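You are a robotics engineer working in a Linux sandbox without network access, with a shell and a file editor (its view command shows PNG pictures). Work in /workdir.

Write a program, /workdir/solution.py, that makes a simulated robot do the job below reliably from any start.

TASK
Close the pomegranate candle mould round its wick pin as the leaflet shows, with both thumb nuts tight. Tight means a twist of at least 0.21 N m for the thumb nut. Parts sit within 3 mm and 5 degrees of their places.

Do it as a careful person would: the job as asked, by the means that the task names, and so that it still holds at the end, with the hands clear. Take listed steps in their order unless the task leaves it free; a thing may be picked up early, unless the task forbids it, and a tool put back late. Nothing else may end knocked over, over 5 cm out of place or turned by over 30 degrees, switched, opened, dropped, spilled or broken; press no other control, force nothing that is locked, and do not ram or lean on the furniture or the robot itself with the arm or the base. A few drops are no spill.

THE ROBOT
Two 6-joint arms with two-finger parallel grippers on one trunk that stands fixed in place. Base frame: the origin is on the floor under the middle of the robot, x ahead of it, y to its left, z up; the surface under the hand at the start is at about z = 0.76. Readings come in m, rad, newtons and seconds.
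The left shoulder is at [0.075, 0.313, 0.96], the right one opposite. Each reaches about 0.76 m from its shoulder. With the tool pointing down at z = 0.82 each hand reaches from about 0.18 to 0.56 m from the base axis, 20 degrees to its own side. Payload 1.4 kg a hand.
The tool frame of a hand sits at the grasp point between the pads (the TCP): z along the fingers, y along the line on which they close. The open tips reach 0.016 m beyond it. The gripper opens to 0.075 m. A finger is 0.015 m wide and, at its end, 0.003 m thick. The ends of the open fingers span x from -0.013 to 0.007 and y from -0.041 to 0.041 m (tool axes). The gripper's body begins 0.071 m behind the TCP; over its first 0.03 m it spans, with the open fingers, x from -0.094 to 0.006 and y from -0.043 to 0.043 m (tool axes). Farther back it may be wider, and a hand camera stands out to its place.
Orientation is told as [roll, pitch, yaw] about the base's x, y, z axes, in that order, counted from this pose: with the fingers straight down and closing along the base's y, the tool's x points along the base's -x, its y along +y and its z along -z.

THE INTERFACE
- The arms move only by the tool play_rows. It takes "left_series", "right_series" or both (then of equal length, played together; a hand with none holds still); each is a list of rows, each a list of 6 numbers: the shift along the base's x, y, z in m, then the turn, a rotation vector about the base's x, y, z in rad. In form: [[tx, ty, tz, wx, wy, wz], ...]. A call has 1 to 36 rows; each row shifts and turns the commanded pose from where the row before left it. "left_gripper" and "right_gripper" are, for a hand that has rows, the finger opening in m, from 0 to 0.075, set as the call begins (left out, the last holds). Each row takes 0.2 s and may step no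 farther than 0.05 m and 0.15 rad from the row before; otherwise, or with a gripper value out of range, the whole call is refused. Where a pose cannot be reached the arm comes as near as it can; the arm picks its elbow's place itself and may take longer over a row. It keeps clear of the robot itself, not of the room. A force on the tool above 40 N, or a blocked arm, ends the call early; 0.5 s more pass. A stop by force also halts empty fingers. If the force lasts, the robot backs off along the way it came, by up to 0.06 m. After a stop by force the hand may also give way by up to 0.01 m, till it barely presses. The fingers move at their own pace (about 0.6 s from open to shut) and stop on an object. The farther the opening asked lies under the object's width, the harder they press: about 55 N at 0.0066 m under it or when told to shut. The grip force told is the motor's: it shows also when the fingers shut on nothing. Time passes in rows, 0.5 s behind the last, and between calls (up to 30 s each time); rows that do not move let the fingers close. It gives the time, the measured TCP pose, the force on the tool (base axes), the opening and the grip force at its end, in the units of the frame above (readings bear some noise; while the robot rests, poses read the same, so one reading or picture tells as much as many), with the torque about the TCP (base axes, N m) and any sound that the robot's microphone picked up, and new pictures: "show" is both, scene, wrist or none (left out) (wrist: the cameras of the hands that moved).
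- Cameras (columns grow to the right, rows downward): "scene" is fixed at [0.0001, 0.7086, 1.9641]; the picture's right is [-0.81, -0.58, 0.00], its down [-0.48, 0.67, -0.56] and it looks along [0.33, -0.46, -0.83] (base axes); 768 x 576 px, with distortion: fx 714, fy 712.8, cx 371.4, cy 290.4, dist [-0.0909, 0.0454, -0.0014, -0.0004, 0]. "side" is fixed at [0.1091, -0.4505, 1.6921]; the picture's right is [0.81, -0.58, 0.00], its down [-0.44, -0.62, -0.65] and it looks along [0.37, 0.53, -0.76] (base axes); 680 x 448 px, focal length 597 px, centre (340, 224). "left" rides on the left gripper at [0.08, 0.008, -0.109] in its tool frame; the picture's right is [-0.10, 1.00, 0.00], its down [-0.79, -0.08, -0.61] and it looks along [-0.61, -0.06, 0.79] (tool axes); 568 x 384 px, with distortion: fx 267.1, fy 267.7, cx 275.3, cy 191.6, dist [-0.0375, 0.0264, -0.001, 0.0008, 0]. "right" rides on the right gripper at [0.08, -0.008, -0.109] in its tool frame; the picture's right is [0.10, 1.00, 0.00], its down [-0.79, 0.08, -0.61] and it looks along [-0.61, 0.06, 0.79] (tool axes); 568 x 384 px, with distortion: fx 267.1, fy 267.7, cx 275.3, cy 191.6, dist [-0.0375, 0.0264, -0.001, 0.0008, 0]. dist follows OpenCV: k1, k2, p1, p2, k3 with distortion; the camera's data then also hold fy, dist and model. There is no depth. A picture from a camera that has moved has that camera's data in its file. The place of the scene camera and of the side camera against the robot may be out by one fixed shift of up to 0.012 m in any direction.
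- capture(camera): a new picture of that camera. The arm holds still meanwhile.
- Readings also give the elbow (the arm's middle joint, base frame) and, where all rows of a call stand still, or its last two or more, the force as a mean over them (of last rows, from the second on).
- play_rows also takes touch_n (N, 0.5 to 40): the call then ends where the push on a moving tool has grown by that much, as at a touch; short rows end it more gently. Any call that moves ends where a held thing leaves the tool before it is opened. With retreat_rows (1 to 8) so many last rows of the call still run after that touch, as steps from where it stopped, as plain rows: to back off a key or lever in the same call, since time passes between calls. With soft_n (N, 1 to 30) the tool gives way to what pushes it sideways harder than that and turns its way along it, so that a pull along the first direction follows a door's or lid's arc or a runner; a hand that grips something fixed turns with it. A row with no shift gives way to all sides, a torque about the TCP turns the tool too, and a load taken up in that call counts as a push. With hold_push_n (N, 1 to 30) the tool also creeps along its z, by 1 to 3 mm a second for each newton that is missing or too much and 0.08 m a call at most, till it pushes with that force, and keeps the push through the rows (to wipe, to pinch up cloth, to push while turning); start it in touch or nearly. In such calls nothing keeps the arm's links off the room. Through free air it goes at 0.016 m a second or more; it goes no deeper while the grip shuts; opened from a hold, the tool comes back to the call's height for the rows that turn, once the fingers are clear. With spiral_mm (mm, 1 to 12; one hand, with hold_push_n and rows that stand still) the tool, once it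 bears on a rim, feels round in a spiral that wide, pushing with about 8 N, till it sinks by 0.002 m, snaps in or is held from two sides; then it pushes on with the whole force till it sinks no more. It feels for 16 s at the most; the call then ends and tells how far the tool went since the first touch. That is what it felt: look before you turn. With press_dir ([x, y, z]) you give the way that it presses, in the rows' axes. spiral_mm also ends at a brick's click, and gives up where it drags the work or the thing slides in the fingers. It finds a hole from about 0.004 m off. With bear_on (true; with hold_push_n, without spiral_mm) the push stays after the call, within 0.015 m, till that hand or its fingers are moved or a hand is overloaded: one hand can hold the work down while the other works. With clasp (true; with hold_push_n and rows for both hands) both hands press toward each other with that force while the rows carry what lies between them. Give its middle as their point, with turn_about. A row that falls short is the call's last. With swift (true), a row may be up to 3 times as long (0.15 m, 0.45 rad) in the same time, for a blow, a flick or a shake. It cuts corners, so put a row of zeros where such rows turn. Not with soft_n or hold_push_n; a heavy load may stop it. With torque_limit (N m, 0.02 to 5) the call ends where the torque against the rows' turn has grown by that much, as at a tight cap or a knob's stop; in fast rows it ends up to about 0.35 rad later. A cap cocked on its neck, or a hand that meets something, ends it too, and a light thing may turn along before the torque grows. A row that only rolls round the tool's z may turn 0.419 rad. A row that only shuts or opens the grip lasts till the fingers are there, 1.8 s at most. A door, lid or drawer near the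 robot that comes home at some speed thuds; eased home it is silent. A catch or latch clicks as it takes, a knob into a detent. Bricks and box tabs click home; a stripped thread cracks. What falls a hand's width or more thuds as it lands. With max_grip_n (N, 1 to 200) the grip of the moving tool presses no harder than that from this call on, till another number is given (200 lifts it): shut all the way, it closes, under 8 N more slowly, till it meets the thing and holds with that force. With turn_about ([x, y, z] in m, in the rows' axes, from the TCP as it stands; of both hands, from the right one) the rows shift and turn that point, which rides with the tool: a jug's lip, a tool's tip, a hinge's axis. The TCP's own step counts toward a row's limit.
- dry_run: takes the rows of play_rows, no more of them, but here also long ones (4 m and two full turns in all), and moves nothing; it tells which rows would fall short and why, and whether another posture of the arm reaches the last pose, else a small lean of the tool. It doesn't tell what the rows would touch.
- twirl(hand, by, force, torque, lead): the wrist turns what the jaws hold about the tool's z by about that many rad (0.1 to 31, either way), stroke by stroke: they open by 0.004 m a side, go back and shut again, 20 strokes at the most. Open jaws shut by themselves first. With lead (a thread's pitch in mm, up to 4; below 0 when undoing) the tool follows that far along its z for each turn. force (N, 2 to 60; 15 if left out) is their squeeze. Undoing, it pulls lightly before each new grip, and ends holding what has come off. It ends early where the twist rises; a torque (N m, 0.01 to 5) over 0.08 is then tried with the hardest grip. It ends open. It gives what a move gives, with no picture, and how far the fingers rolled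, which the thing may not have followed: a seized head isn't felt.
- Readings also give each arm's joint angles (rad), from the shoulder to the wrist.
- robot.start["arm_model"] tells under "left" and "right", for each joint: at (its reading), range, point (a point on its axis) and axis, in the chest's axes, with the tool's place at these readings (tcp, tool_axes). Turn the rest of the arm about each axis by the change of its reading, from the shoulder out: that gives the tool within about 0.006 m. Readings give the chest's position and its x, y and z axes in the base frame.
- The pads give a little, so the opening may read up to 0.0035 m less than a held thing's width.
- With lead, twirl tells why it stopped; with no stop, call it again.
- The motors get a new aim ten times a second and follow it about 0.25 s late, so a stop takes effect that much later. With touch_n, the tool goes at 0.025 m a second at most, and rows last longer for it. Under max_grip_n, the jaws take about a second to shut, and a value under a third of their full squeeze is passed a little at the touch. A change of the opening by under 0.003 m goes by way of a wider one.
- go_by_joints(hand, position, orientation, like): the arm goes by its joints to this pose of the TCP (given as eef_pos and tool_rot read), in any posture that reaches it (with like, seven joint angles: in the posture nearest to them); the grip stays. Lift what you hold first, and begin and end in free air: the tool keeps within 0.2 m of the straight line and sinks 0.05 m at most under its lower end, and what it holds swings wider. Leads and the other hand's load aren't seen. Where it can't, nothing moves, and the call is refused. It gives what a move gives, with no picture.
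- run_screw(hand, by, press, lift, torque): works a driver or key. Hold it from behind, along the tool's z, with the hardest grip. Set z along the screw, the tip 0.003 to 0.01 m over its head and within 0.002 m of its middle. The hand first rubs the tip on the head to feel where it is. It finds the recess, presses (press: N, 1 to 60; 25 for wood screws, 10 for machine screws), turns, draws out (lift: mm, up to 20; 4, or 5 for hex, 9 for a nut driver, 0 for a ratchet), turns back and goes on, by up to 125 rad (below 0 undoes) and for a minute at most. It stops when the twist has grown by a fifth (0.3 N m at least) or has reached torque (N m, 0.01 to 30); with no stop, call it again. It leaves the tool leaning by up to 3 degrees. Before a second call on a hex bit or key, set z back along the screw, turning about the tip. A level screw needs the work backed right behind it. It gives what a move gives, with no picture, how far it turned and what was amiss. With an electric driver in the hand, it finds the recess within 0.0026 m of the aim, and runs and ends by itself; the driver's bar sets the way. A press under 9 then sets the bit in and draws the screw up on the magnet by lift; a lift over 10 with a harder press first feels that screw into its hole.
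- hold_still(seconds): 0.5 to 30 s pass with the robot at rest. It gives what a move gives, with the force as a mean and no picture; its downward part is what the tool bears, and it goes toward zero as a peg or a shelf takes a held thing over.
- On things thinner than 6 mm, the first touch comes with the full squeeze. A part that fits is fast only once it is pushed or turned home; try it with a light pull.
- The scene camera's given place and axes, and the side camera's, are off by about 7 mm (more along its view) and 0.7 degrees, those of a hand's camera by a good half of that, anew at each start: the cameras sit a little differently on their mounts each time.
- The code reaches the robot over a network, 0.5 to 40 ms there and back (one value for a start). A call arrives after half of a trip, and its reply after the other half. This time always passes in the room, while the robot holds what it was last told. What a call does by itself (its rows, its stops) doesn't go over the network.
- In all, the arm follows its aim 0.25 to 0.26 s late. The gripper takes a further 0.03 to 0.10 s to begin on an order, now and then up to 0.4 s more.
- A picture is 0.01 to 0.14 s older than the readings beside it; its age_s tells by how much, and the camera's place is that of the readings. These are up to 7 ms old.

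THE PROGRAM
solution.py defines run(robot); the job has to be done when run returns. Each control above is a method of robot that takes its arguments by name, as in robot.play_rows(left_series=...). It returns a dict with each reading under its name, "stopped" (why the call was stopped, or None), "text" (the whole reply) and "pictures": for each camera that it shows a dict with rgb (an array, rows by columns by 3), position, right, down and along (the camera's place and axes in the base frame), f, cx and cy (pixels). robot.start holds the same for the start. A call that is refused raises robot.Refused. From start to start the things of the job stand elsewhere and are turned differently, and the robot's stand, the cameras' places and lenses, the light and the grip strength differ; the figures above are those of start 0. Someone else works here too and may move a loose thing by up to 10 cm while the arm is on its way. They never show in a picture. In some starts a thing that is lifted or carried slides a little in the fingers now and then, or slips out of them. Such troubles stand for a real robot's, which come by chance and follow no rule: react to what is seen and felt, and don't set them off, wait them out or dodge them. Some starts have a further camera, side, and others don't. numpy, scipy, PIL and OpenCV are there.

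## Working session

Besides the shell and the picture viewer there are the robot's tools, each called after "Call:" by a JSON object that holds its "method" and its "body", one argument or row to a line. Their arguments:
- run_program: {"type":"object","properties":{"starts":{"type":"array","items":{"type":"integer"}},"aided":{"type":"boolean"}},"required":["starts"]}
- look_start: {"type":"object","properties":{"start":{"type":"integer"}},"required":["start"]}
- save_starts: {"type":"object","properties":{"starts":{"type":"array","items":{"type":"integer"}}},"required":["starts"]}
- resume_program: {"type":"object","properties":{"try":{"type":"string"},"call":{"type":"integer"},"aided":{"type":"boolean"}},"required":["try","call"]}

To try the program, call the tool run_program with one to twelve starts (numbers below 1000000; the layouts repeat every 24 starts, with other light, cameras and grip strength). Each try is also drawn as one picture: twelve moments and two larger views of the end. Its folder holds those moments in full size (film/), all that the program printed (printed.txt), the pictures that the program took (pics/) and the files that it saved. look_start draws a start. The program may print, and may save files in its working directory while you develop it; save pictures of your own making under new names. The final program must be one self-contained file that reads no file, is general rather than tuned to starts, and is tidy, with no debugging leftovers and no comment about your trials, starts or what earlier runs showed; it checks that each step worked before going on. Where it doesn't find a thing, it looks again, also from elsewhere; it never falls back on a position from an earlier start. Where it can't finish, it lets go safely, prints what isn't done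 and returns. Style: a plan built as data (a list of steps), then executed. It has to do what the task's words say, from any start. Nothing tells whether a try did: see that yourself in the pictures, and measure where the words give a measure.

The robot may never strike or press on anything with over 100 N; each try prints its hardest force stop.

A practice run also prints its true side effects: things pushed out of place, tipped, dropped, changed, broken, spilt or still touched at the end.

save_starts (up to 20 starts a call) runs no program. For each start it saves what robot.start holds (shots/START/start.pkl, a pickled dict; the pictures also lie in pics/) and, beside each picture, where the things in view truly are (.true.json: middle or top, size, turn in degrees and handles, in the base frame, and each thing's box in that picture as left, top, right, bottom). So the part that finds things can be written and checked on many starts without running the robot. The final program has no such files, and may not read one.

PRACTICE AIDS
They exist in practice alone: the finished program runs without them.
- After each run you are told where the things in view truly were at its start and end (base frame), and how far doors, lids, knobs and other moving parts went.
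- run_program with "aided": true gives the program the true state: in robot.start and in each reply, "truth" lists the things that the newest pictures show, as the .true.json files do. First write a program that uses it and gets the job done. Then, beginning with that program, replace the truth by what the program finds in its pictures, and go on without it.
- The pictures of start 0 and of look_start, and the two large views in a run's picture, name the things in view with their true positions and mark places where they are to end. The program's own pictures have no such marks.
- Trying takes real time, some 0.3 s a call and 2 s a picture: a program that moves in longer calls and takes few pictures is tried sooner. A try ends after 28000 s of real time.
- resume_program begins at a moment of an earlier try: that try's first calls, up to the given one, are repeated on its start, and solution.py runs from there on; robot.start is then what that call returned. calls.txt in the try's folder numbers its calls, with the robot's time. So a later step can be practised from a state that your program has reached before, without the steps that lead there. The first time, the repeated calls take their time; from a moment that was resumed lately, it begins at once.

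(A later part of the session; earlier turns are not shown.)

Call:
{"method": "run_program", "body": {
  "starts": [28,8,9,12,14,15,17,18,20,21,22,23],
  "aided": true
}}

```text
start 28: the program ran to its end; ended at 244 s after 154 calls; force stops 1, the hardest at 43 N; side effects: none; picture: runs/023_start28/film.png
truly, at the start (base frame, m): mould clamp plate middle [0.451, 0.046, 0.803], turned -101.0 degrees; lower mould half middle [0.633, 0.243, 0.786], turned -86.0 degrees; wick pin middle [0.569, 0.276, 0.815], turned -91.0 degrees; upper mould half middle [0.641, -0.263, 0.784], turned -8.0 degrees; thumb nut middle [0.536, -0.359, 0.769], turned 51.0 degrees; thumb nut middle [0.517, -0.13, 0.778], turned -111.0 degrees; craft stick middle [0.47, 0.485, 0.761], turned -92.0 degrees; upper mould board middle [0.516, -0.223, 0.764], turned -90.0 degrees; craft stick middle [0.483, 0.474, 0.761], turned -92.0 degrees; craft stick middle [0.497, 0.491, 0.761], turned -90.0 degrees; craft stick middle [0.512, 0.469, 0.761], turned -88.0 degrees; craft stick middle [0.537, 0.497, 0.761], turned -81.0 degrees; lower mould board middle [0.508, 0.276, 0.775], turned -91.0 degrees; craft stick middle [0.582, 0.465, 0.761], turned -66.0 degrees; kitchen scale middle [0.25, 0.83, 0.769], turned -90.0 degrees
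truly, at the end (base frame, m): mould clamp plate middle [0.451, 0.046, 0.803], turned -101.0 degrees; lower mould half middle [0.641, 0.244, 0.786], turned -82.0 degrees; wick pin middle [0.569, 0.276, 0.815], turned -91.0 degrees; upper mould half middle [0.641, -0.263, 0.784], turned -8.0 degrees; thumb nut middle [0.536, -0.359, 0.769], turned 51.0 degrees; thumb nut middle [0.517, -0.13, 0.778], turned -111.0 degrees; sponge middle [0.225, -0.63, 0.776]; craft stick middle [0.47, 0.485, 0.761], turned -92.0 degrees; craft stick middle [0.483, 0.474, 0.761], turned -92.0 degrees; craft stick middle [0.497, 0.491, 0.761], turned -90.0 degrees; craft stick middle [0.512, 0.469, 0.761], turned -88.0 degrees; lower mould board middle [0.509, 0.276, 0.775], turned -91.0 degrees; craft stick middle [0.537, 0.497, 0.761], turned -81.0 degrees; upper mould board middle [0.516, -0.223, 0.764], turned -90.0 degrees; craft stick middle [0.582, 0.465, 0.761], turned -66.0 degrees; steel wax pitcher middle [0.613, -0.526, 0.808], turned 60.0 degrees
truly, parts that move: left hot plate heat dial turns from 210 (shut) to 0 (open) degrees: 210 at the start, 210 to 210 on the way, 210 at the end
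To put the lower half over the studs: the fingers missed the lower mould half.
To put the lower half over the studs: the left hand can't reach there.
To put the lower half over the studs: the fingers missed the lower mould half.
To put the lower half over the studs: the fingers missed the lower mould half.
To put the lower half over the studs: no grasp brings the lower mould half to its place.
To put the lower half over the studs: no grasp brings the lower mould half to its place.
Not done: put the lower half over the studs; stand the wick pin in the lower half; close the mould with the upper half; start the first thumb nut; start the second thumb nut; tighten the first thumb nut; tighten the second thumb nut; make sure that the first thumb nut is still tight; leave the wick pin upright.
17:38:37 calls 154 pics 41 real 282s (moves 187, pics 37)

start 8: the program ran to its end; ended at 1061 s after 559 calls; force stops 0; side effects: none; picture: runs/023_start8/film.png
truly, at the start (base frame, m): mould clamp plate middle [0.455, -0.052, 0.803], turned -64.0 degrees; lower mould half middle [0.465, 0.238, 0.786], turned 0.0 degrees; wick pin middle [0.508, 0.191, 0.816], turned -85.0 degrees; upper mould half middle [0.458, -0.435, 0.784], turned -138.0 degrees; thumb nut middle [0.574, -0.137, 0.769], turned -56.0 degrees; thumb nut middle [0.539, -0.202, 0.769], turned 101.0 degrees; lower mould board middle [0.448, 0.185, 0.775], turned -85.0 degrees; sponge middle [0.225, -0.73, 0.776]; upper mould board middle [0.519, -0.362, 0.764], turned -86.0 degrees; steel wax pitcher middle [0.613, -0.626, 0.808], turned 60.0 degrees; craft stick middle [0.483, 0.374, 0.761], turned -92.0 degrees; craft stick middle [0.47, 0.385, 0.761], turned -92.0 degrees
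truly, at the end (base frame, m): mould clamp plate middle [0.455, -0.051, 0.803], turned -64.0 degrees; lower mould half middle [0.455, -0.052, 0.791], turned -64.0 degrees; wick pin middle [0.455, -0.055, 0.818], turned -73.0 degrees; upper mould half middle [0.455, -0.051, 0.823], turned -64.0 degrees; thumb nut middle [0.435, -0.01, 0.847], turned 143.0 degrees; thumb nut middle [0.475, -0.093, 0.847], turned -41.0 degrees; craft stick middle [0.47, 0.385, 0.761], turned -92.0 degrees; craft stick middle [0.483, 0.374, 0.761], turned -92.0 degrees; craft stick middle [0.497, 0.391, 0.761], turned -90.0 degrees; upper mould board middle [0.519, -0.362, 0.764], turned -86.0 degrees; craft stick middle [0.512, 0.369, 0.761], turned -88.0 degrees; craft stick middle [0.537, 0.397, 0.761], turned -81.0 degrees; lower mould board middle [0.448, 0.185, 0.775], turned -85.0 degrees; sponge middle [0.225, -0.73, 0.776]; kitchen scale middle [0.25, 0.73, 0.769], turned -90.0 degrees; craft stick middle [0.582, 0.365, 0.761], turned -66.0 degrees
truly, parts that move: kitchen scale tare button slides from 0 (shut) to 2 (open) mm: -0 at the start, -0 to -0 on the way, -0 at the end; left hot plate heat dial turns from 210 (shut) to 0 (open) degrees: 210 at the start, 210 to 210 on the way, 210 at the end
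The mould is closed and both thumb nuts are tight.
17:54:38 calls 559 pics 76 real 1271s (moves 1149, pics 62)

start 9: the program ran to its end; ended at 471 s after 299 calls; force stops 0; side effects: none; picture: runs/023_start9/film.png
truly, at the start (base frame, m): mould clamp plate middle [0.456, 0.043, 0.803], turned -83.0 degrees; lower mould half middle [0.372, 0.234, 0.786], turned -113.0 degrees; wick pin middle [0.549, 0.307, 0.816], turned -93.0 degrees; upper mould half middle [0.471, -0.131, 0.784], turned -42.0 degrees; thumb nut middle [0.584, -0.315, 0.769], turned 91.0 degrees; thumb nut middle [0.582, -0.149, 0.778], turned 179.0 degrees; sponge middle [0.225, -0.58, 0.776]; lower mould board middle [0.488, 0.31, 0.775], turned -93.0 degrees; candle snuffer middle [0.257, -0.72, 0.775], turned 174.0 degrees; trivet middle [0.45, -0.66, 0.769], turned -85.0 degrees; steel wax pitcher middle [0.613, -0.476, 0.808], turned 60.0 degrees
truly, at the end (base frame, m): mould clamp plate middle [0.457, 0.043, 0.803], turned -83.0 degrees; lower mould half middle [0.457, 0.043, 0.791], turned 97.0 degrees; wick pin middle [0.454, 0.043, 0.818], turned -123.0 degrees; upper mould half middle [0.457, 0.043, 0.823], turned -83.0 degrees; thumb nut middle [0.274, -0.068, 0.769], turned 173.0 degrees; thumb nut middle [0.462, -0.003, 0.853], turned 117.0 degrees; sponge middle [0.225, -0.58, 0.776]; craft stick middle [0.47, 0.535, 0.761], turned -92.0 degrees; craft stick middle [0.483, 0.524, 0.761], turned -92.0 degrees; lower mould board middle [0.488, 0.31, 0.775], turned -93.0 degrees; craft stick middle [0.497, 0.541, 0.761], turned -90.0 degrees; craft stick middle [0.512, 0.519, 0.761], turned -88.0 degrees; craft stick middle [0.537,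 0.547, 0.761], turned -81.0 degrees; trivet middle [0.45, -0.66, 0.769], turned -85.0 degrees; candle snuffer middle [0.257, -0.72, 0.775], turned 174.0 degrees; craft stick middle [0.582, 0.515, 0.761], turned -66.0 degrees
truly, parts that move: left hot plate heat dial turns from 210 (shut) to 0 (open) degrees: 210 at the start, 210 to 210 on the way, 210 at the end; right hot plate heat dial turns from 210 (shut) to 0 (open) degrees: 210 at the start, 210 to 210 on the way, 210 at the end
To start the first thumb nut: the thumb nut isn't where it was.
To start the second thumb nut: the right hand can't reach there.
To start the second thumb nut: the right hand can't reach there.
To start the second thumb nut: the right hand can't reach there.
To start the second thumb nut: the right hand can't reach there.
To start the second thumb nut: the right hand can't reach there.
To start the second thumb nut: the right hand can't reach there.
   put aside thumb nut
Not done: start the second thumb nut; tighten the first thumb nut; tighten the second thumb nut; make sure that the first thumb nut is still tight; leave the wick pin upright.
17:42:49 calls 299 pics 70 real 560s (moves 434, pics 58)

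start 12: the program ran to its end; ended at 1131 s after 592 calls; force stops 0; side effects: none; picture: runs/023_start12/film.png
truly, at the start (base frame, m): mould clamp plate middle [0.436, -0.027, 0.803], turned -101.0 degrees; lower mould half middle [0.447, 0.168, 0.786], turned 164.0 degrees; wick pin middle [0.509, 0.239, 0.816], turned -90.0 degrees; upper mould half middle [0.578, -0.398, 0.784], turned 6.0 degrees; thumb nut middle [0.544, -0.311, 0.778], turned -29.0 degrees; thumb nut middle [0.533, -0.175, 0.769], turned 121.0 degrees; sponge middle [0.225, -0.68, 0.776]; craft stick middle [0.47, 0.435, 0.761], turned -92.0 degrees; craft stick middle [0.483, 0.424, 0.761], turned -92.0 degrees; craft stick middle [0.497, 0.441, 0.761], turned -90.0 degrees; craft stick middle [0.512, 0.419, 0.761], turned -88.0 degrees; craft stick middle [0.537, 0.447, 0.761], turned -81.0 degrees; lower mould board middle [0.448, 0.238, 0.775], turned -90.0 degrees; kitchen scale tare button middle [0.164, 0.725, 0.779], slid to -0.0 (shut 0.0, open 0.002); upper mould board middle [0.514, -0.339, 0.764], turned -79.0 degrees; craft stick middle [0.582, 0.415, 0.761], turned -66.0 degrees
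truly, at the end (base frame, m): mould clamp plate middle [0.437, -0.027, 0.803], turned -101.0 degrees; lower mould half middle [0.437, -0.027, 0.791], turned 79.0 degrees; wick pin middle [0.436, -0.028, 0.818], turned -143.0 degrees; upper mould half middle [0.437, -0.027, 0.823], turned -101.0 degrees; thumb nut middle [0.445, 0.018, 0.847], turned -147.0 degrees; thumb nut middle [0.428, -0.072, 0.847], turned 132.0 degrees; craft stick middle [0.47, 0.435, 0.761], turned -92.0 degrees; craft stick middle [0.483, 0.424, 0.761], turned -92.0 degrees; craft stick middle [0.497, 0.441, 0.761], turned -90.0 degrees; upper mould board middle [0.514, -0.339, 0.764], turned -79.0 degrees; craft stick middle [0.512, 0.419, 0.761], turned -88.0 degrees; lower mould board middle [0.448, 0.238, 0.775], turned -90.0 degrees; sponge middle [0.225, -0.68, 0.776]; craft stick middle [0.537, 0.447, 0.761], turned -81.0 degrees; craft stick middle [0.582, 0.415, 0.761], turned -66.0 degrees; kitchen scale tare button middle [0.164, 0.725, 0.779], slid to -0.0 (shut 0.0, open 0.002)
truly, parts that move: kitchen scale tare button slides from 0 (shut) to 2 (open) mm: -0 at the start, -0 to -0 on the way, -0 at the end; left hot plate heat dial turns from 210 (shut) to 0 (open) degrees: 210 at the start, 210 to 210 on the way, 210 at the end
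   put aside upper mould half
The mould is closed and both thumb nuts are tight.
17:55:25 calls 592 pics 85 real 1318s (moves 1176, pics 72)

start 14: the program ran to its end; ended at 1107 s after 564 calls; force stops 0; side effects: none; picture: runs/023_start14/film.png
truly, at the start (base frame, m): mould clamp plate middle [0.459, -0.086, 0.803], turned -82.0 degrees; lower mould half middle [0.384, 0.091, 0.786], turned -97.0 degrees; wick pin middle [0.535, 0.156, 0.816], turned -99.0 degrees; upper mould half middle [0.417, -0.424, 0.784], turned -135.0 degrees; thumb nut middle [0.564, -0.432, 0.778], turned 12.0 degrees; thumb nut middle [0.643, -0.435, 0.778], turned -139.0 degrees; craft stick middle [0.47, 0.385, 0.761], turned -92.0 degrees; craft stick middle [0.483, 0.374, 0.761], turned -92.0 degrees; craft stick middle [0.497, 0.391, 0.761], turned -90.0 degrees; sponge middle [0.225, -0.73, 0.776]; craft stick middle [0.512, 0.369, 0.761], turned -88.0 degrees; craft stick middle [0.537, 0.397, 0.761], turned -81.0 degrees; craft stick middle [0.582, 0.365, 0.761], turned -66.0 degrees; lower mould board middle [0.474, 0.165, 0.775], turned -99.0 degrees; upper mould board middle [0.509, -0.381, 0.764], turned -85.0 degrees; kitchen scale middle [0.25, 0.73, 0.769], turned -90.0 degrees
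truly, at the end (base frame, m): mould clamp plate middle [0.459, -0.086, 0.803], turned -82.0 degrees; lower mould half middle [0.459, -0.086, 0.791], turned -82.0 degrees; wick pin middle [0.457, -0.083, 0.818], turned -172.0 degrees; upper mould half middle [0.459, -0.086, 0.823], turned -82.0 degrees; thumb nut middle [0.453, -0.04, 0.847], turned -83.0 degrees; thumb nut middle [0.465, -0.132, 0.847], turned 97.0 degrees; craft stick middle [0.47, 0.385, 0.761], turned -92.0 degrees; craft stick middle [0.483, 0.374, 0.761], turned -92.0 degrees; craft stick middle [0.497, 0.391, 0.761], turned -90.0 degrees; craft stick middle [0.512, 0.369, 0.761], turned -88.0 degrees; upper mould board middle [0.509, -0.381, 0.764], turned -85.0 degrees; craft stick middle [0.537, 0.397, 0.761], turned -81.0 degrees; craft stick middle [0.582, 0.365, 0.761], turned -66.0 degrees; sponge middle [0.225, -0.73, 0.776]; lower mould board middle [0.475, 0.165, 0.775], turned -99.0 degrees; kitchen scale middle [0.25, 0.73, 0.769], turned -90.0 degrees
truly, parts that move: left hot plate heat dial turns from 210 (shut) to 0 (open) degrees: 210 at the start, 210 to 210 on the way, 210 at the end; kitchen scale tare button slides from 0 (shut) to 2 (open) mm: -0 at the start, -0 to -0 on the way, -0 at the end
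To leave the wick pin upright: the wick pin isn't in the mould.
The mould is closed and both thumb nuts are tight.
17:55:07 calls 564 pics 85 real 1243s (moves 1104, pics 73)

start 15: the program ran to its end; ended at 1099 s after 559 calls; force stops 0; side effects: none; picture: runs/023_start15/film.png
truly, at the start (base frame, m): mould clamp plate middle [0.441, -0.025, 0.803], turned -85.0 degrees; lower mould half middle [0.4, 0.14, 0.786], turned -99.0 degrees; wick pin middle [0.591, 0.186, 0.816], turned -90.0 degrees; upper mould half middle [0.475, -0.335, 0.784], turned 106.0 degrees; thumb nut middle [0.559, -0.366, 0.778], turned 104.0 degrees; thumb nut middle [0.692, -0.329, 0.769], turned -34.0 degrees; craft stick middle [0.47, 0.435, 0.761], turned -92.0 degrees; craft stick middle [0.483, 0.424, 0.761], turned -92.0 degrees; craft stick middle [0.497, 0.441, 0.761], turned -90.0 degrees; craft stick middle [0.512, 0.419, 0.761], turned -88.0 degrees; craft stick middle [0.537, 0.447, 0.761], turned -81.0 degrees; upper mould board middle [0.521, -0.287, 0.764], turned -82.0 degrees; craft stick middle [0.582, 0.415, 0.761], turned -66.0 degrees; kitchen scale middle [0.25, 0.78, 0.769], turned -90.0 degrees; lower mould board middle [0.53, 0.186, 0.775], turned -90.0 degrees; wax pellet tub middle [0.445, 0.79, 0.815], turned -70.0 degrees
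truly, at the end (base frame, m): mould clamp plate middle [0.441, -0.025, 0.803], turned -85.0 degrees; lower mould half middle [0.442, -0.026, 0.791], turned -85.0 degrees; wick pin middle [0.443, -0.028, 0.818], turned -121.0 degrees; upper mould half middle [0.442, -0.025, 0.823], turned -85.0 degrees; thumb nut middle [0.445, -0.071, 0.847], turned 9.0 degrees; thumb nut middle [0.437, 0.021, 0.847], turned -145.0 degrees; craft stick middle [0.47, 0.435, 0.761], turned -92.0 degrees; craft stick middle [0.483, 0.424, 0.761], turned -92.0 degrees; craft stick middle [0.497, 0.441, 0.761], turned -90.0 degrees; craft stick middle [0.512, 0.419, 0.761], turned -88.0 degrees; sponge middle [0.225, -0.68, 0.776]; craft stick middle [0.537, 0.447, 0.761], turned -81.0 degrees; upper mould board middle [0.521, -0.287, 0.764], turned -82.0 degrees; craft stick middle [0.582, 0.415, 0.761], turned -66.0 degrees; lower mould board middle [0.53, 0.186, 0.775], turned -90.0 degrees; steel wax pitcher middle [0.613, -0.576, 0.808], turned 60.0 degrees
truly, parts that move: kitchen scale tare button slides from 0 (shut) to 2 (open) mm: -0 at the start, -0 to -0 on the way, -0 at the end; left hot plate heat dial turns from 210 (shut) to 0 (open) degrees: 210 at the start, 210 to 210 on the way, 210 at the end
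To start the first thumb nut: the thumb nut slipped out of the fingers.
The mould is closed and both thumb nuts are tight.
17:55:10 calls 559 pics 78 real 1247s (moves 1115, pics 64)

start 17: the program ran to its end; ended at 1166 s after 605 calls; force stops 0; side effects: none; picture: runs/023_start17/film.png
truly, at the start (base frame, m): mould clamp plate middle [0.447, 0.038, 0.803], turned -117.0 degrees; lower mould half middle [0.459, 0.37, 0.786], turned 7.0 degrees; wick pin middle [0.527, 0.327, 0.816], turned -86.0 degrees; upper mould half middle [0.49, -0.281, 0.784], turned -152.0 degrees; thumb nut middle [0.563, -0.183, 0.778], turned 18.0 degrees; thumb nut middle [0.624, -0.094, 0.778], turned 23.0 degrees; sponge middle [0.225, -0.58, 0.776]; craft stick middle [0.47, 0.535, 0.761], turned -92.0 degrees; craft stick middle [0.482, 0.524, 0.761], turned -91.0 degrees; craft stick middle [0.497, 0.541, 0.761], turned -90.0 degrees; lower mould board middle [0.467, 0.322, 0.775], turned -86.0 degrees; trivet middle [0.45, -0.66, 0.769], turned -85.0 degrees; craft stick middle [0.512, 0.519, 0.761], turned -88.0 degrees; candle snuffer middle [0.258, -0.72, 0.775], turned 174.0 degrees; craft stick middle [0.537, 0.547, 0.761], turned -81.0 degrees; steel wax pitcher middle [0.613, -0.476, 0.808], turned 60.0 degrees
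truly, at the end (base frame, m): mould clamp plate middle [0.449, 0.038, 0.803], turned -117.0 degrees; lower mould half middle [0.449, 0.038, 0.791], turned -117.0 degrees; wick pin middle [0.451, 0.041, 0.818], turned -126.0 degrees; upper mould half middle [0.449, 0.038, 0.823], turned -118.0 degrees; thumb nut middle [0.427, -0.003, 0.847], turned -95.0 degrees; thumb nut middle [0.47, 0.079, 0.847], turned 82.0 degrees; sponge middle [0.225, -0.58, 0.776]; lower mould board middle [0.467, 0.322, 0.775], turned -86.0 degrees; craft stick middle [0.47, 0.535, 0.761], turned -92.0 degrees; craft stick middle [0.482, 0.524, 0.761], turned -91.0 degrees; craft stick middle [0.497, 0.541, 0.761], turned -90.0 degrees; craft stick middle [0.512, 0.519, 0.761], turned -88.0 degrees; trivet middle [0.45, -0.66, 0.769], turned -85.0 degrees; craft stick middle [0.537, 0.547, 0.761], turned -81.0 degrees; candle snuffer middle [0.258, -0.72, 0.775], turned 174.0 degrees; steel wax pitcher middle [0.613, -0.476, 0.808], turned 60.0 degrees
truly, parts that move: left hot plate heat dial turns from 210 (shut) to 0 (open) degrees: 210 at the start, 210 to 210 on the way, 210 at the end
To close the mould with the upper half: the upper mould half slipped out of the fingers.
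   put aside thumb nut
To start the second thumb nut: the thumb nut slipped out of the fingers.
The mould is closed and both thumb nuts are tight.
17:55:56 calls 605 pics 89 real 1347s (moves 1198, pics 74)

start 18: the program ran to its end; ended at 1089 s after 557 calls; force stops 0; side effects: none; picture: runs/023_start18/film.png
truly, at the start (base frame, m): mould clamp plate middle [0.449, 0.112, 0.803], turned -69.0 degrees; lower mould half middle [0.376, 0.402, 0.786], turned -173.0 degrees; wick pin middle [0.529, 0.354, 0.816], turned -86.0 degrees; upper mould half middle [0.406, -0.087, 0.784], turned -105.0 degrees; thumb nut middle [0.633, -0.215, 0.778], turned 129.0 degrees; thumb nut middle [0.649, -0.133, 0.778], turned 19.0 degrees; sponge middle [0.225, -0.53, 0.776]; lower mould board middle [0.469, 0.349, 0.775], turned -86.0 degrees; trivet middle [0.45, -0.61, 0.769], turned -85.0 degrees; candle snuffer middle [0.257, -0.67, 0.775], turned 174.0 degrees; steel wax pitcher middle [0.613, -0.426, 0.808], turned 60.0 degrees; craft stick middle [0.483, 0.574, 0.761], turned -92.0 degrees; craft stick middle [0.47, 0.585, 0.761], turned -92.0 degrees; craft stick middle [0.512, 0.569, 0.761], turned -88.0 degrees; steel wax pitcher middle [0.599, -0.637, 0.808], turned 30.0 degrees; craft stick middle [0.497, 0.591, 0.761], turned -90.0 degrees
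truly, at the end (base frame, m): mould clamp plate middle [0.449, 0.112, 0.803], turned -69.0 degrees; lower mould half middle [0.449, 0.112, 0.791], turned 111.0 degrees; wick pin middle [0.45, 0.115, 0.818], turned -111.0 degrees; upper mould half middle [0.449, 0.112, 0.823], turned -69.0 degrees; thumb nut middle [0.466, 0.069, 0.847], turned 46.0 degrees; thumb nut middle [0.432, 0.155, 0.847], turned -100.0 degrees; sponge middle [0.225, -0.53, 0.776]; lower mould board middle [0.469, 0.349, 0.775], turned -86.0 degrees; trivet middle [0.45, -0.61, 0.769], turned -85.0 degrees; candle snuffer middle [0.257, -0.67, 0.775], turned 174.0 degrees; craft stick middle [0.47, 0.585, 0.761], turned -92.0 degrees; craft stick middle [0.483, 0.574, 0.761], turned -92.0 degrees; craft stick middle [0.512, 0.569, 0.761], turned -88.0 degrees; craft stick middle [0.497, 0.591, 0.761], turned -90.0 degrees; craft stick middle [0.537, 0.597, 0.761], turned -81.0 degrees; steel wax pitcher middle [0.613, -0.426, 0.808], turned 60.0 degrees
truly, parts that move: left hot plate heat dial turns from 210 (shut) to 0 (open) degrees: 210 at the start, 210 to 210 on the way, 210 at the end; right hot plate heat dial turns from 210 (shut) to 0 (open) degrees: 210 at the start, 210 to 210 on the way, 210 at the end
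The mould is closed and both thumb nuts are tight.
17:54:36 calls 557 pics 79 real 1241s (moves 1108, pics 69)

start 20: the program ran to its end; ended at 1165 s after 599 calls; force stops 0; side effects: none; picture: runs/023_start20/film.png
truly, at the start (base frame, m): mould clamp plate middle [0.428, -0.078, 0.803], turned -102.0 degrees; lower mould half middle [0.539, 0.086, 0.786], turned 30.0 degrees; wick pin middle [0.568, 0.18, 0.815], turned -84.0 degrees; upper mould half middle [0.417, -0.301, 0.784], turned 78.0 degrees; thumb nut middle [0.627, -0.172, 0.769], turned 71.0 degrees; thumb nut middle [0.607, -0.313, 0.778], turned 100.0 degrees; lower mould board middle [0.508, 0.173, 0.775], turned -84.0 degrees; sponge middle [0.225, -0.73, 0.776]; upper mould board middle [0.515, -0.364, 0.764], turned -77.0 degrees; craft stick middle [0.483, 0.374, 0.761], turned -92.0 degrees; craft stick middle [0.47, 0.385, 0.761], turned -92.0 degrees; craft stick middle [0.512, 0.369, 0.761], turned -88.0 degrees; craft stick middle [0.497, 0.391, 0.761], turned -90.0 degrees; craft stick middle [0.537, 0.397, 0.761], turned -81.0 degrees; craft stick middle [0.582, 0.365, 0.761], turned -66.0 degrees; steel wax pitcher middle [0.613, -0.626, 0.808], turned 60.0 degrees
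truly, at the end (base frame, m): mould clamp plate middle [0.427, -0.078, 0.803], turned -102.0 degrees; lower mould half middle [0.427, -0.078, 0.791], turned 78.0 degrees; wick pin middle [0.424, -0.08, 0.818], turned -109.0 degrees; upper mould half middle [0.427, -0.078, 0.823], turned -101.0 degrees; thumb nut middle [0.418, -0.123, 0.847], turned -29.0 degrees; thumb nut middle [0.437, -0.033, 0.847], turned -36.0 degrees; craft stick middle [0.47, 0.385, 0.761], turned -92.0 degrees; upper mould board middle [0.515, -0.364, 0.764], turned -77.0 degrees; craft stick middle [0.483, 0.374, 0.761], turned -92.0 degrees; craft stick middle [0.497, 0.391, 0.761], turned -90.0 degrees; craft stick middle [0.512, 0.369, 0.761], turned -88.0 degrees; craft stick middle [0.537, 0.397, 0.761], turned -81.0 degrees; kitchen scale middle [0.25, 0.73, 0.769], turned -90.0 degrees; sponge middle [0.225, -0.73, 0.776]; craft stick middle [0.582, 0.365, 0.761], turned -66.0 degrees; wax pellet tub middle [0.445, 0.74, 0.815], turned -70.0 degrees
truly, parts that move: left hot plate heat dial turns from 210 (shut) to 0 (open) degrees: 210 at the start, 210 to 210 on the way, 210 at the end; kitchen scale tare button slides from 0 (shut) to 2 (open) mm: -0 at the start, -0 to -0 on the way, -0 at the end
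To put the lower half over the studs: the lower mould half slipped out of the fingers.
The mould is closed and both thumb nuts are tight.
17:56:01 calls 599 pics 87 real 1299s (moves 1169, pics 74)

start 21: the program ran to its end; ended at 1131 s after 587 calls; force stops 0; side effects: none; picture: runs/023_start21/film.png
truly, at the start (base frame, m): mould clamp plate middle [0.456, 0.106, 0.803], turned -90.0 degrees; lower mould half middle [0.435, 0.383, 0.786], turned -157.0 degrees; wick pin middle [0.59, 0.326, 0.816], turned -93.0 degrees; upper mould half middle [0.431, -0.275, 0.784], turned 133.0 degrees; thumb nut middle [0.533, -0.233, 0.778], turned 50.0 degrees; thumb nut middle [0.636, 0.016, 0.769], turned -166.0 degrees; craft stick middle [0.47, 0.535, 0.761], turned -92.0 degrees; craft stick middle [0.482, 0.524, 0.761], turned -91.0 degrees; craft stick middle [0.497, 0.541, 0.761], turned -90.0 degrees; craft stick middle [0.512, 0.519, 0.761], turned -88.0 degrees; upper mould board middle [0.521, -0.207, 0.764], turned -84.0 degrees; craft stick middle [0.537, 0.547, 0.761], turned -81.0 degrees; lower mould board middle [0.529, 0.328, 0.775], turned -93.0 degrees; craft stick middle [0.582, 0.515, 0.761], turned -66.0 degrees; kitchen scale middle [0.25, 0.88, 0.769], turned -90.0 degrees
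truly, at the end (base frame, m): mould clamp plate middle [0.455, 0.107, 0.803], turned -89.0 degrees; lower mould half middle [0.454, 0.106, 0.791], turned 90.0 degrees; wick pin middle [0.453, 0.109, 0.818], turned -60.0 degrees; upper mould half middle [0.454, 0.107, 0.823], turned -89.0 degrees; thumb nut middle [0.455, 0.061, 0.847], turned -63.0 degrees; thumb nut middle [0.454, 0.153, 0.847], turned 89.0 degrees; sponge middle [0.225, -0.58, 0.776]; craft stick middle [0.47, 0.535, 0.761], turned -92.0 degrees; craft stick middle [0.482, 0.524, 0.761], turned -91.0 degrees; craft stick middle [0.497, 0.541, 0.761], turned -90.0 degrees; craft stick middle [0.512, 0.519, 0.761], turned -88.0 degrees; lower mould board middle [0.529, 0.328, 0.775], turned -93.0 degrees; trivet middle [0.45, -0.66, 0.769], turned -85.0 degrees; candle snuffer middle [0.258, -0.72, 0.775], turned 174.0 degrees; steel wax pitcher middle [0.613, -0.476, 0.808], turned 60.0 degrees; upper mould board middle [0.521, -0.207, 0.764], turned -84.0 degrees
truly, parts that move: left hot plate heat dial turns from 210 (shut) to 0 (open) degrees: 210 at the start, 210 to 210 on the way, 210 at the end
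To stand the wick pin in the lower half: the left hand can't reach there.
The mould is closed and both thumb nuts are tight.
17:55:55 calls 587 pics 80 real 1317s (moves 1185, pics 65)

start 22: the program ran to its end; ended at 1429 s after 756 calls; force stops 0; side effects: none; picture: runs/023_start22/film.png
truly, at the start (base frame, m): mould clamp plate middle [0.454, -0.119, 0.803], turned -63.0 degrees; lower mould half middle [0.442, 0.226, 0.786], turned -161.0 degrees; wick pin middle [0.493, 0.161, 0.816], turned -85.0 degrees; upper mould half middle [0.449, -0.4, 0.784], turned -162.0 degrees; thumb nut middle [0.672, -0.212, 0.769], turned -121.0 degrees; thumb nut middle [0.599, -0.346, 0.778], turned -64.0 degrees; lower mould board middle [0.432, 0.155, 0.775], turned -85.0 degrees; upper mould board middle [0.51, -0.34, 0.764], turned -90.0 degrees; craft stick middle [0.483, 0.374, 0.761], turned -92.0 degrees; craft stick middle [0.47, 0.385, 0.761], turned -92.0 degrees
truly, at the end (base frame, m): mould clamp plate middle [0.453, -0.119, 0.803], turned -63.0 degrees; lower mould half middle [0.453, -0.119, 0.791], turned 116.0 degrees; wick pin middle [0.455, -0.117, 0.818], turned -66.0 degrees; upper mould half middle [0.454, -0.12, 0.823], turned -63.0 degrees; thumb nut middle [0.433, -0.078, 0.847], turned 138.0 degrees; thumb nut middle [0.474, -0.16, 0.847], turned 85.0 degrees; craft stick middle [0.47, 0.385, 0.761], turned -92.0 degrees; craft stick middle [0.483, 0.374, 0.761], turned -92.0 degrees; craft stick middle [0.497, 0.391, 0.761], turned -90.0 degrees; upper mould board middle [0.51, -0.34, 0.764], turned -90.0 degrees; craft stick middle [0.512, 0.369, 0.761], turned -88.0 degrees; craft stick middle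 [0.537, 0.397, 0.761], turned -81.0 degrees; kitchen scale middle [0.25, 0.73, 0.769], turned -90.0 degrees; sponge middle [0.225, -0.73, 0.776]; lower mould board middle [0.433, 0.155, 0.775], turned -85.0 degrees; craft stick middle [0.582, 0.365, 0.761], turned -66.0 degrees
truly, parts that move: left hot plate heat dial turns from 210 (shut) to 0 (open) degrees: 210 at the start, 210 to 210 on the way, 210 at the end; kitchen scale tare button slides from 0 (shut) to 2 (open) mm: -0 at the start, -0 to -0 on the way, -0 at the end
   put aside thumb nut
   put aside thumb nut
To start the first thumb nut: the fingers missed the thumb nut.
To leave the wick pin upright: the wick pin isn't in the mould.
To leave the wick pin upright: the wick pin isn't in the mould.
To leave the wick pin upright: the wick pin isn't in the mould.
The mould is closed and both thumb nuts are tight.
17:59:04 calls 756 pics 123 real 1509s (moves 1326, pics 92)

start 23: the program ran to its end; ended at 1399 s after 755 calls; force stops 0; side effects: none; picture: runs/023_start23/film.png
truly, at the start (base frame, m): mould clamp plate middle [0.432, 0.135, 0.803], turned -97.0 degrees; lower mould half middle [0.4, 0.322, 0.786], turned 68.0 degrees; wick pin middle [0.556, 0.351, 0.816], turned -94.0 degrees; upper mould half middle [0.488, -0.239, 0.784], turned 11.0 degrees; thumb nut middle [0.599, 0.042, 0.769], turned 44.0 degrees; thumb nut middle [0.63, -0.104, 0.778], turned -18.0 degrees; sponge middle [0.225, -0.53, 0.776]; lower mould board middle [0.495, 0.354, 0.775], turned -94.0 degrees; trivet middle [0.45, -0.61, 0.769], turned -85.0 degrees; candle snuffer middle [0.258, -0.67, 0.775], turned 174.0 degrees; steel wax pitcher middle [0.613, -0.426, 0.808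], turned 60.0 degrees; upper mould board middle [0.515, -0.142, 0.764], turned -87.0 degrees; craft stick middle [0.482, 0.574, 0.761], turned -91.0 degrees; craft stick middle [0.47, 0.585, 0.761], turned -92.0 degrees; craft stick middle [0.512, 0.569, 0.761], turned -88.0 degrees; craft stick middle [0.497, 0.591, 0.761], turned -90.0 degrees
truly, at the end (base frame, m): mould clamp plate middle [0.416, 0.152, 0.803], turned -91.0 degrees; lower mould half middle [0.416, 0.152, 0.791], turned -91.0 degrees; wick pin middle [0.419, 0.153, 0.818], turned -115.0 degrees; upper mould half middle [0.416, 0.152, 0.823], turned -91.0 degrees; thumb nut middle [0.415, 0.106, 0.847], turned -75.0 degrees; thumb nut middle [0.416, 0.198, 0.847], turned -165.0 degrees; sponge middle [0.225, -0.53, 0.776]; lower mould board middle [0.495, 0.355, 0.775], turned -94.0 degrees; candle snuffer middle [0.258, -0.67, 0.775], turned 174.0 degrees; trivet middle [0.45, -0.61, 0.769], turned -85.0 degrees; craft stick middle [0.47, 0.585, 0.761], turned -92.0 degrees; craft stick middle [0.482, 0.574, 0.761], turned -91.0 degrees; craft stick middle [0.512, 0.569, 0.761], turned -88.0 degrees; craft stick middle [0.497, 0.591, 0.761], turned -90.0 degrees; craft stick middle [0.537, 0.597, 0.761], turned -81.0 degrees; steel wax pitcher middle [0.613, -0.426, 0.808], turned 60.0 degrees
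truly, parts that move: left hot plate heat dial turns from 210 (shut) to 0 (open) degrees: 210 at the start, 210 to 210 on the way, 210 at the end
   put aside upper mould half
To start the second thumb nut: the right hand can't reach there.
To start the second thumb nut: the mould isn't where it was.
   put aside thumb nut
To start the second thumb nut: the thumb nut slipped out of the fingers.
   put aside thumb nut
To start the second thumb nut: the thumb nut slipped out of the fingers.
To leave the wick pin upright: the wick pin isn't in the mould.
The mould is closed and both thumb nuts are tight.
18:00:00 calls 755 pics 124 real 1533s (moves 1350, pics 96)
```

```bash
cd /workdir
for s in 8 12 14 15 17 18 20 21 22 23; do echo "--- $s"; awk '/STEP leave/{f=1} f' runs/023_start$s/log.txt | grep -E "wick pin|MISS|confirm" | cut -c1-150 | tail -12; done
```

```text
--- 8
[552] == STEP leave the wick pin upright 1261s
[555]     wick pin m0.49 s1.00 [ 0.2  0.   0.2 -0.4  1.6 -0. ] sur0.6 err[ 4.7 -3.1  0. ] tilt 1.5/5
[558]     wick pin m0.46 s1.00 [-1.9 -3.  -4.   1.3  2.7  0. ] sur6.9 err[ 3.9 -5.   0.7] tilt 3.2/5
[558]  confirm wick pin True (array([ 0.8,  0.1, 17. ]), 'tilt3.2')
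--- 12
[558] == STEP leave the wick pin upright 1282s
[561]     MISS wick pin m0.41 s1.00 sur1.1
[564]     MISS wick pin m0.38 s1.00 sur0.4
[567]     MISS wick pin m0.25 s1.00 sur0.8
[570]     wick pin m0.50 s1.00 [-0.2  0.2  0.2  3.3 -0.7  0. ] sur1.1 err[-2.4 -6.  -0.1] tilt 3.6/5
[573]     wick pin m0.82 s1.00 [-0.8 -1.1 -0.8  0.1 -0.7 -0. ] sur2.8 err[-2.6 -5.1 -0.8] tilt 4.5/5
[573]  confirm wick pin True (array([ 0.4,  0.1, 15.6]), 'tilt4.6')
[588]     wick pin m0.62 s1.00 [ 0.2  0.3  0.1  0.9  2.1 -0. ] sur0.8 err[-3.6 -4.8 -0. ] tilt 2.1/3
[591]     wick pin m0.75 s1.00 [-0.8 -0.2  0.3 -0.3  0.9  0. ] sur0.8 err[-3.1 -5.5  0.2] tilt 2.2/3
[591]  confirm wick pin True (array([ 0.5,  0.1, 16.1]), 'tilt2.2')
--- 14
[539]     MISS wick pin m0.27 s1.00 sur0.5
[542]     MISS wick pin m0.34 s1.00 sur0.6
[545]     MISS wick pin m0.29 s1.00 sur0.8
[548]     wick pin m0.54 s1.00 [ 4.9 -3.4 -4.5 -1.2 -1.1 -0. ] sur2.1 err[ 6.  -1.7  0. ] tilt 3.7/5
[551]     MISS wick pin m0.19 s1.00 sur4.7
[551]  confirm wick pin False None
[551] ## To leave the wick pin upright: the wick pin isn't in the mould.
[554]     wick pin m0.43 s1.00 [ 0.7  1.9  0.1  3.   0.4 -0. ] sur1.1 err[5.6 0.4 0.1] tilt 1.9/5
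[557]     MISS wick pin m0.40 s1.00 sur3.5
[560]     MISS wick pin m0.26 s1.00 sur4.3
[563]     wick pin m0.46 s1.00 [-0.3  0.7  0.2  1.2 -0.  -0. ] sur1.7 err[5.2 0.4 0.3] tilt 2.3/5
[563]  confirm wick pin True (array([ 0.1,  0.3, 16.2]), 'tilt2.3')
--- 15
[552] == STEP leave the wick pin upright 1238s
[555]     wick pin m0.50 s1.00 [ 4.6  4.4 -2.9  0.5 -0.7  0. ] sur2.8 err[ 3.6  3.6 -0.3] tilt 4.1/5
[558]     wick pin m0.63 s1.00 [-1.5 -0.1 -0.5  0.8  1.1  0.1] sur2.0 err[ 3.4  3.5 -0.5] tilt 4.0/5
[558]  confirm wick pin True (array([ 0.7,  0.3, 15.7]), 'tilt3.9')
--- 17
[574] == STEP leave the wick pin upright 1312s
[577]     wick pin m0.50 s1.00 [ 1.2 -5.6 -5.8 -1.4 -2.7 -0. ] sur1.8 err[-12.3   1.7   0.6] tilt 4.9/5
[580]     MISS wick pin m0.19 s1.00 sur3.4
[583]     wick pin m0.52 s1.00 [ 1.9 -0.9 -0.5  1.  -2.7 -0.1] sur4.8 err[-12.8   2.5   0.4] tilt 6.0/5
[583]  confirm wick pin True (array([-0.1,  0.6, 16.1]), 'tilt6.0')
[598]     wick pin m0.48 s1.00 [-1.5 -3.8 -2.9 -1.2 -0.7 -0. ] sur1.9 err[-10.9   0.6   0.3] tilt 3.2/5
[601]     MISS wick pin m0.40 s1.00 sur4.4
[604]     wick pin m0.46 s1.00 [ 1.5  0.3  0.  -0.6 -2.  -0. ] sur2.1 err[-10.3   1.2   0.5] tilt 3.1/5
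[604]  confirm wick pin True (array([-0.2,  0.5, 16.2]), 'tilt3.0')
--- 18
[547] == STEP leave the wick pin upright 1230s
[550]     MISS wick pin m0.32 s1.00 sur0.7
[553]     wick pin m0.60 s1.00 [ 0.1 -1.  -0.  -2.9 -2.  -0. ] sur1.1 err[-4.7  4.2  1.3] tilt 2.8/5
[556]     wick pin m0.52 s1.00 [ 0.3 -1.2 -0.  -0.9 -2.5 -0. ] sur4.4 err[-5.3  5.3  1.3] tilt 3.8/5
[556]  confirm wick pin True (array([ 0.1,  0.3, 16.8]), 'tilt3.7')
--- 20
[592] == STEP leave the wick pin upright 1290s
[595]     wick pin m0.65 s1.00 [ 5.5  0.7 -5.7  3.9 -2.5 -0. ] sur1.7 err[ 10.4 -15.1  -0.1] tilt 5.1/5
[598]     wick pin m0.65 s1.00 [-2.2  2.3  2.4  0.3 -0.2 -0. ] sur6.2 err[ 11.3 -14.3   0.1] tilt 3.7/5
[598]  confirm wick pin True (array([ 0.9, -0.2, 15.8]), 'tilt3.7')
--- 21
[580] == STEP leave the wick pin upright 1309s
[583]     wick pin m0.59 s1.00 [-1.4 -3.5 -3.4 -2.  -2.9 -0. ] sur1.7 err[ 0.  -1.7  0.9] tilt 4.6/5
[586]     wick pin m0.64 s1.00 [ 0.7  0.   1.  -0.2  1.2  0. ] sur4.1 err[-0.3 -2.1  1.4] tilt 3.9/5
[586]  confirm wick pin True (array([ 0.2, -0. , 16.7]), 'tilt3.9')
--- 22
[734]  confirm wick pin False None
[734] ## To leave the wick pin upright: the wick pin isn't in the mould.
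[737]     wick pin m0.69 s1.00 [ 3.1 -5.1 -5.6 -0.1  1.7  0. ] sur2.3 err[ -2.  -10.7   0.5] tilt 6.7/4
[740]     MISS wick pin m0.38 s1.00 sur7.6
[743]     MISS wick pin m0.33 s1.00 sur0.8
[746]     MISS wick pin m0.31 s1.00 sur4.6
[749]     MISS wick pin m0.15 s1.00 sur4.2
[749]  confirm wick pin False None
[749] ## To leave the wick pin upright: the wick pin isn't in the mould.
[752]     wick pin m0.84 s1.00 [-2.6  4.3  4.8  0.4  2.   0. ] sur1.4 err[ 2.1 -4.   0.7] tilt 4.0/4
[755]     wick pin m0.68 s1.00 [ 0.4 -0.2  0.3 -0.2 -0.1 -0. ] sur0.7 err[ 2.1 -4.2  0.8] tilt 4.0/4
[755]  confirm wick pin True (array([-0.3,  0. , 16.3]), 'tilt3.9')
--- 23
[721]     MISS wick pin m0.36 s1.00 sur4.3
[724]     MISS wick pin m0.34 s1.00 sur2.9
[727]     MISS wick pin m0.17 s1.00 sur1.2
[727]  confirm wick pin False None
[727] ## To leave the wick pin upright: the wick pin isn't in the mould.
[730]     wick pin m0.58 s1.00 [ 1.4 -5.8 -5.5 -1.5 -1.4 -0. ] sur1.5 err[1.2 9.4 0.4] tilt 4.7/3
[733]     MISS wick pin m0.26 s1.00 sur1.5
[736]     wick pin m0.53 s1.00 [ 1.6 -1.5 -0.5 -0.1 -3.  -0.1] sur4.9 err[ 0.7 10.1  0.1] tilt 5.5/3
[736]  confirm wick pin True (array([ 0.3,  0.1, 16.3]), 'tilt5.5')
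[751]     wick pin m0.78 s1.00 [-2.5  4.7  4.4  1.1  1.1  0. ] sur1.6 err[6.2 9.1 0.9] tilt 3.6/4
[754]     wick pin m0.46 s1.00 [ 0.9 -0.8  0.1 -0.7 -0.3 -0. ] sur0.9 err[6.2 9.  0.9] tilt 3.6/4
[754]  confirm wick pin True (array([ 0.1,  0.1, 16.7]), 'tilt3.6')
```

```bash
cd /workdir; awk '/STEP put the lower/{f=1} f' runs/023_start28/log.txt | cut -c1-170 | head -75
```

```text
[68] == STEP put the lower half over the studs 147s
[68]  lies_at lower mould half False
[68]  grasp lower mould half left lean30 [-20.   0.  30.] (-0.28, 0.07500000000000001) 0.8s
[72]  look l [640.  210.8 863.6]
[72]     lower mou m0.83 s0.72 [-0.5 -3.8  1.6  0.7  0.2 -0. ] sur1.8 err[ 14.3 -13.4  -0.8] tilt 0.3/0
[73]   line z836.5 T lag[ 0.1  0.1 -1.4  0.2  0.1  0.1] F[-4.6  0.7  0.5] Tz0.03 w74.9
[75]  look l [645.3 209.4 836.5]
[75]     lower mou m0.77 s0.88 [-0.5 -3.4  0.4 -0.1 -0.1  0. ] sur1.1 err[ 17.8 -13.8  -0.6] tilt 0.3/0
[76]   line z819.3 T lag[ 1.4 -0.9  1.3  0.1 -0.2  0.1] F[-4.9  0.   1. ] Tz0.04 w74.9
[78]  look l [650.1 208.  819.3]
[78]     lower mou m0.77 s0.93 [-0.4  0.2 -0.3  0.1 -0.2  0.2] sur1.4 err[ 17.4 -14.1  -0.7] tilt 0.4/0
[79]   line z804.0 T lag[-0.2 -0.1 -0.9  0.1 -0.7 -0.1] F[-6.7 -0.6  0.3] Tz0.04 w74.9
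[82]   line z794.8 T lag[-1.8  0.7 -3.1 -0.1  0.5 -0.1] F[-0.3 -0.5  0.4] Tz-0.01 w74.9
[83] ## To put the lower half over the studs: the fingers missed the lower mould half.
[88]  look l [565.1 173.  893.1]
[88]     rec pink [653.4 231. ] low0:0.79 upp0:0.49 0.7s
[91]  look l [617.  236.  889.9]
[91]     rec pink [647.1 234.6] low0:0.79 upp0:0.47 0.7s
[91]     lower mou m0.79 s1.00 [ 0.  -0.   0.  -0.3 -0.  -0. ] sur0.1 err[ 11.4 -11.2  -1.9] tilt 0.3/0
[91]  lies_at lower mould half False
[91]  grasp lower mould half left lean30 [-20.   0.  30.] (-0.28, 0.07500000000000001) 0.7s
[94]  look l [643.  211.3 861.2]
[94]     lower mou m0.83 s0.72 [-2.1 -5.4  1.8  0.7  0.   0.1] sur2.6 err[ 15.9 -13.4  -0.5] tilt 0.5/0
[95]   line z835.2 T lag[-0.4  0.1 -2.9  0.1  0.2 -0.2] F[ 2.3  0.2 -0.6] Tz-0.03 w73.8
[98]  look l [648.7 209.2 834. ]
[98]     lower mou m0.78 s0.89 [-3.8 -7.6  2.2 -0.2  0.1 -0.1] sur4.1 err[ 24.3 -16.9   0.3] tilt 0.5/0
[98] ## To put the lower half over the studs: the left hand can't reach there.
[100]  lies_at lower mould half False
[100]  grasp lower mould half left lean25 [ 0.  0. 30.] (-0.35, 0.07500000000000001) 0.9s
[105]  look l [654.3 227.  857.4]
[105]     lower mou m0.84 s0.90 [ 2.6  2.6  0.5 -0.1  0.1  0.1] sur1.7 err[ 21.6 -15.1   0.5] tilt 0.4/0
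[106]   line z841.9 T lag[ 0.7 -1.8  3.   0.2 -0.7  0. ] F[-4.4  0.3 -0.5] Tz-0.05 w73.8
[108]  look l [653.2 225.7 841.8]
[108]     lower mou m0.81 s0.91 [ 1.1 10.1 -2.4 -0.1 -0.3 -0. ] sur4.1 err[ 11.6 -15.4  -0.8] tilt 0.3/0
[109]   line z828.4 T lag[ 5.   0.  10.8 -0.2 -1.2  0. ] F[-1.9  1.4  9.5] Tz-0.04 w73.9
[111]  look l [647.6 226.9 828.4]
[111]     lower mou m0.78 s0.89 [ 0.9  1.9 -4.   0.1  0.1 -0.1] sur6.1 err[  9.9 -13.7  -2.5] tilt 0.3/0
[112]   line z817.7 T lag[ 2.7 -1.9 14.8 -1.4 -1.1  0.1] F[-6.5  3.  30.9] Tz-0.22 w73.2
[114]    STOP stopped in row 4 (left hand): the force on the tool passed its limit at 43 N (the readings are from after the stop); the commanded pose is n
[115]   line z828.7 T lag[ 0.1  0.1  0.2 -0.  -0.1 -0.1] F[-3.   1.6 14.3] Tz-0.12 w73.3
[116] ## To put the lower half over the studs: the fingers missed the lower mould half.
[121]  look l [573.2 303.5 881.8]
[121]     rec pink [650.6 255.8] low0:0.77 upp0:0.50 0.6s
[124]  look l [610.8 258.8 878.2]
[124]     rec pink [650.  229.1] low0:0.78 upp0:0.47 0.6s
[124]     lower mou m0.78 s1.00 [-0.2  0.1 -0.5 -0.3 -0.1 -0. ] sur0.1 err[ 12.  -14.3  -2.1] tilt 0.3/0
[124]  lies_at lower mould half False
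[124]  grasp lower mould half left lean30 [-20.   0.  30.] (-0.28, 0.07500000000000001) 0.6s
[127]  look l [642.3 210.3 849.4]
[127]     lower mou m0.82 s0.80 [-0.8 -3.2  0.6  0.6  0.1  0.1] sur1.5 err[ 14.7 -15.3  -1.7] tilt 0.3/0
[128]   line z837.5 T lag[ 2.  -1.1  0.5 -0.1 -0.5 -0.2] F[ 0.6 -0.2  1. ] Tz0.04 w74.6
[131]  look l [651.3 206.2 836.6]
[131]     lower mou m0.78 s0.84 [ 0.1 -2.3  0.6  0.3 -0.1 -0.1] sur5.6 err[ 17.1 -16.3  -2.2] tilt 0.2/0
[132]   line z815.7 T lag[-2.4 -1.2 -0.7 -0.1  0.1 -0.1] F[-6.1 -0.1  0.3] Tz-0.02 w74.6
[135]  look l [650.7 205.2 817.4]
[135]     lower mou m0.78 s0.91 [ 0.8  2.8 -1.   0.3  0.1  0.2] sur5.7 err[ 15.1 -16.6  -2.5] tilt 0.7/0
[136]   line z801.6 T lag[-0.7  0.4 -1.6 -0.   0.2  0. ] F[-2.6 -0.3 -0.6] Tz-0.03 w74.6
[138]   line z797.2 T lag[ 0.3  0.8  1.1 -0.   0.1  0.1] F[ 2.1 -0.3  0.8] Tz-0.01 w74.6
[139] ## To put the lower half over the studs: the fingers missed the lower mould half.
[144]  look l [566.5 237.8 904.9]
[144]     rec pink [658.  228.8] low0:0.76 upp0:0.43 0.6s
[147]  look l [620.9 232.4 895. ]
[147]     rec pink [653.3 231. ] low0:0.77 upp0:0.26 0.7s
[147]     lower mou m0.77 s1.00 [-0.   0.  -0.  13.9 -2.2  0.3] sur4.6 err[ 13.5 -15.9  -2.7] tilt 13.7/14
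[147]  lies_at lower mould half False
[147] ## To put the lower half over the studs: no grasp brings the lower mould half to its place.
[150]  look l [567.  172.5 897.2]
[150]     rec pink [659.3 229.4] low0:0.77 upp0:0.43 0.6s
[153]  look l [623.2 233.9 891.8]
[153]     rec pink [654.2 230.8] low0:0.77 upp0:0.26 0.9s
[153]     lower mou m0.77 s1.00 [ 0.   0.1 -0.  13.8 -2.2  0.3] sur4.6 err[ 14.  -15.7  -2.4] tilt 13.7/14
[153]  lies_at lower mould half False
[153] ## To put the lower half over the studs: no grasp brings the lower mould half to its place.
[153] == STEP take the hands away 279s
[154] ## Not done: put the lower half over the studs; stand the wick pin in the lower half; close the mould with the upper half; start the first thumb nut; start the seco
```

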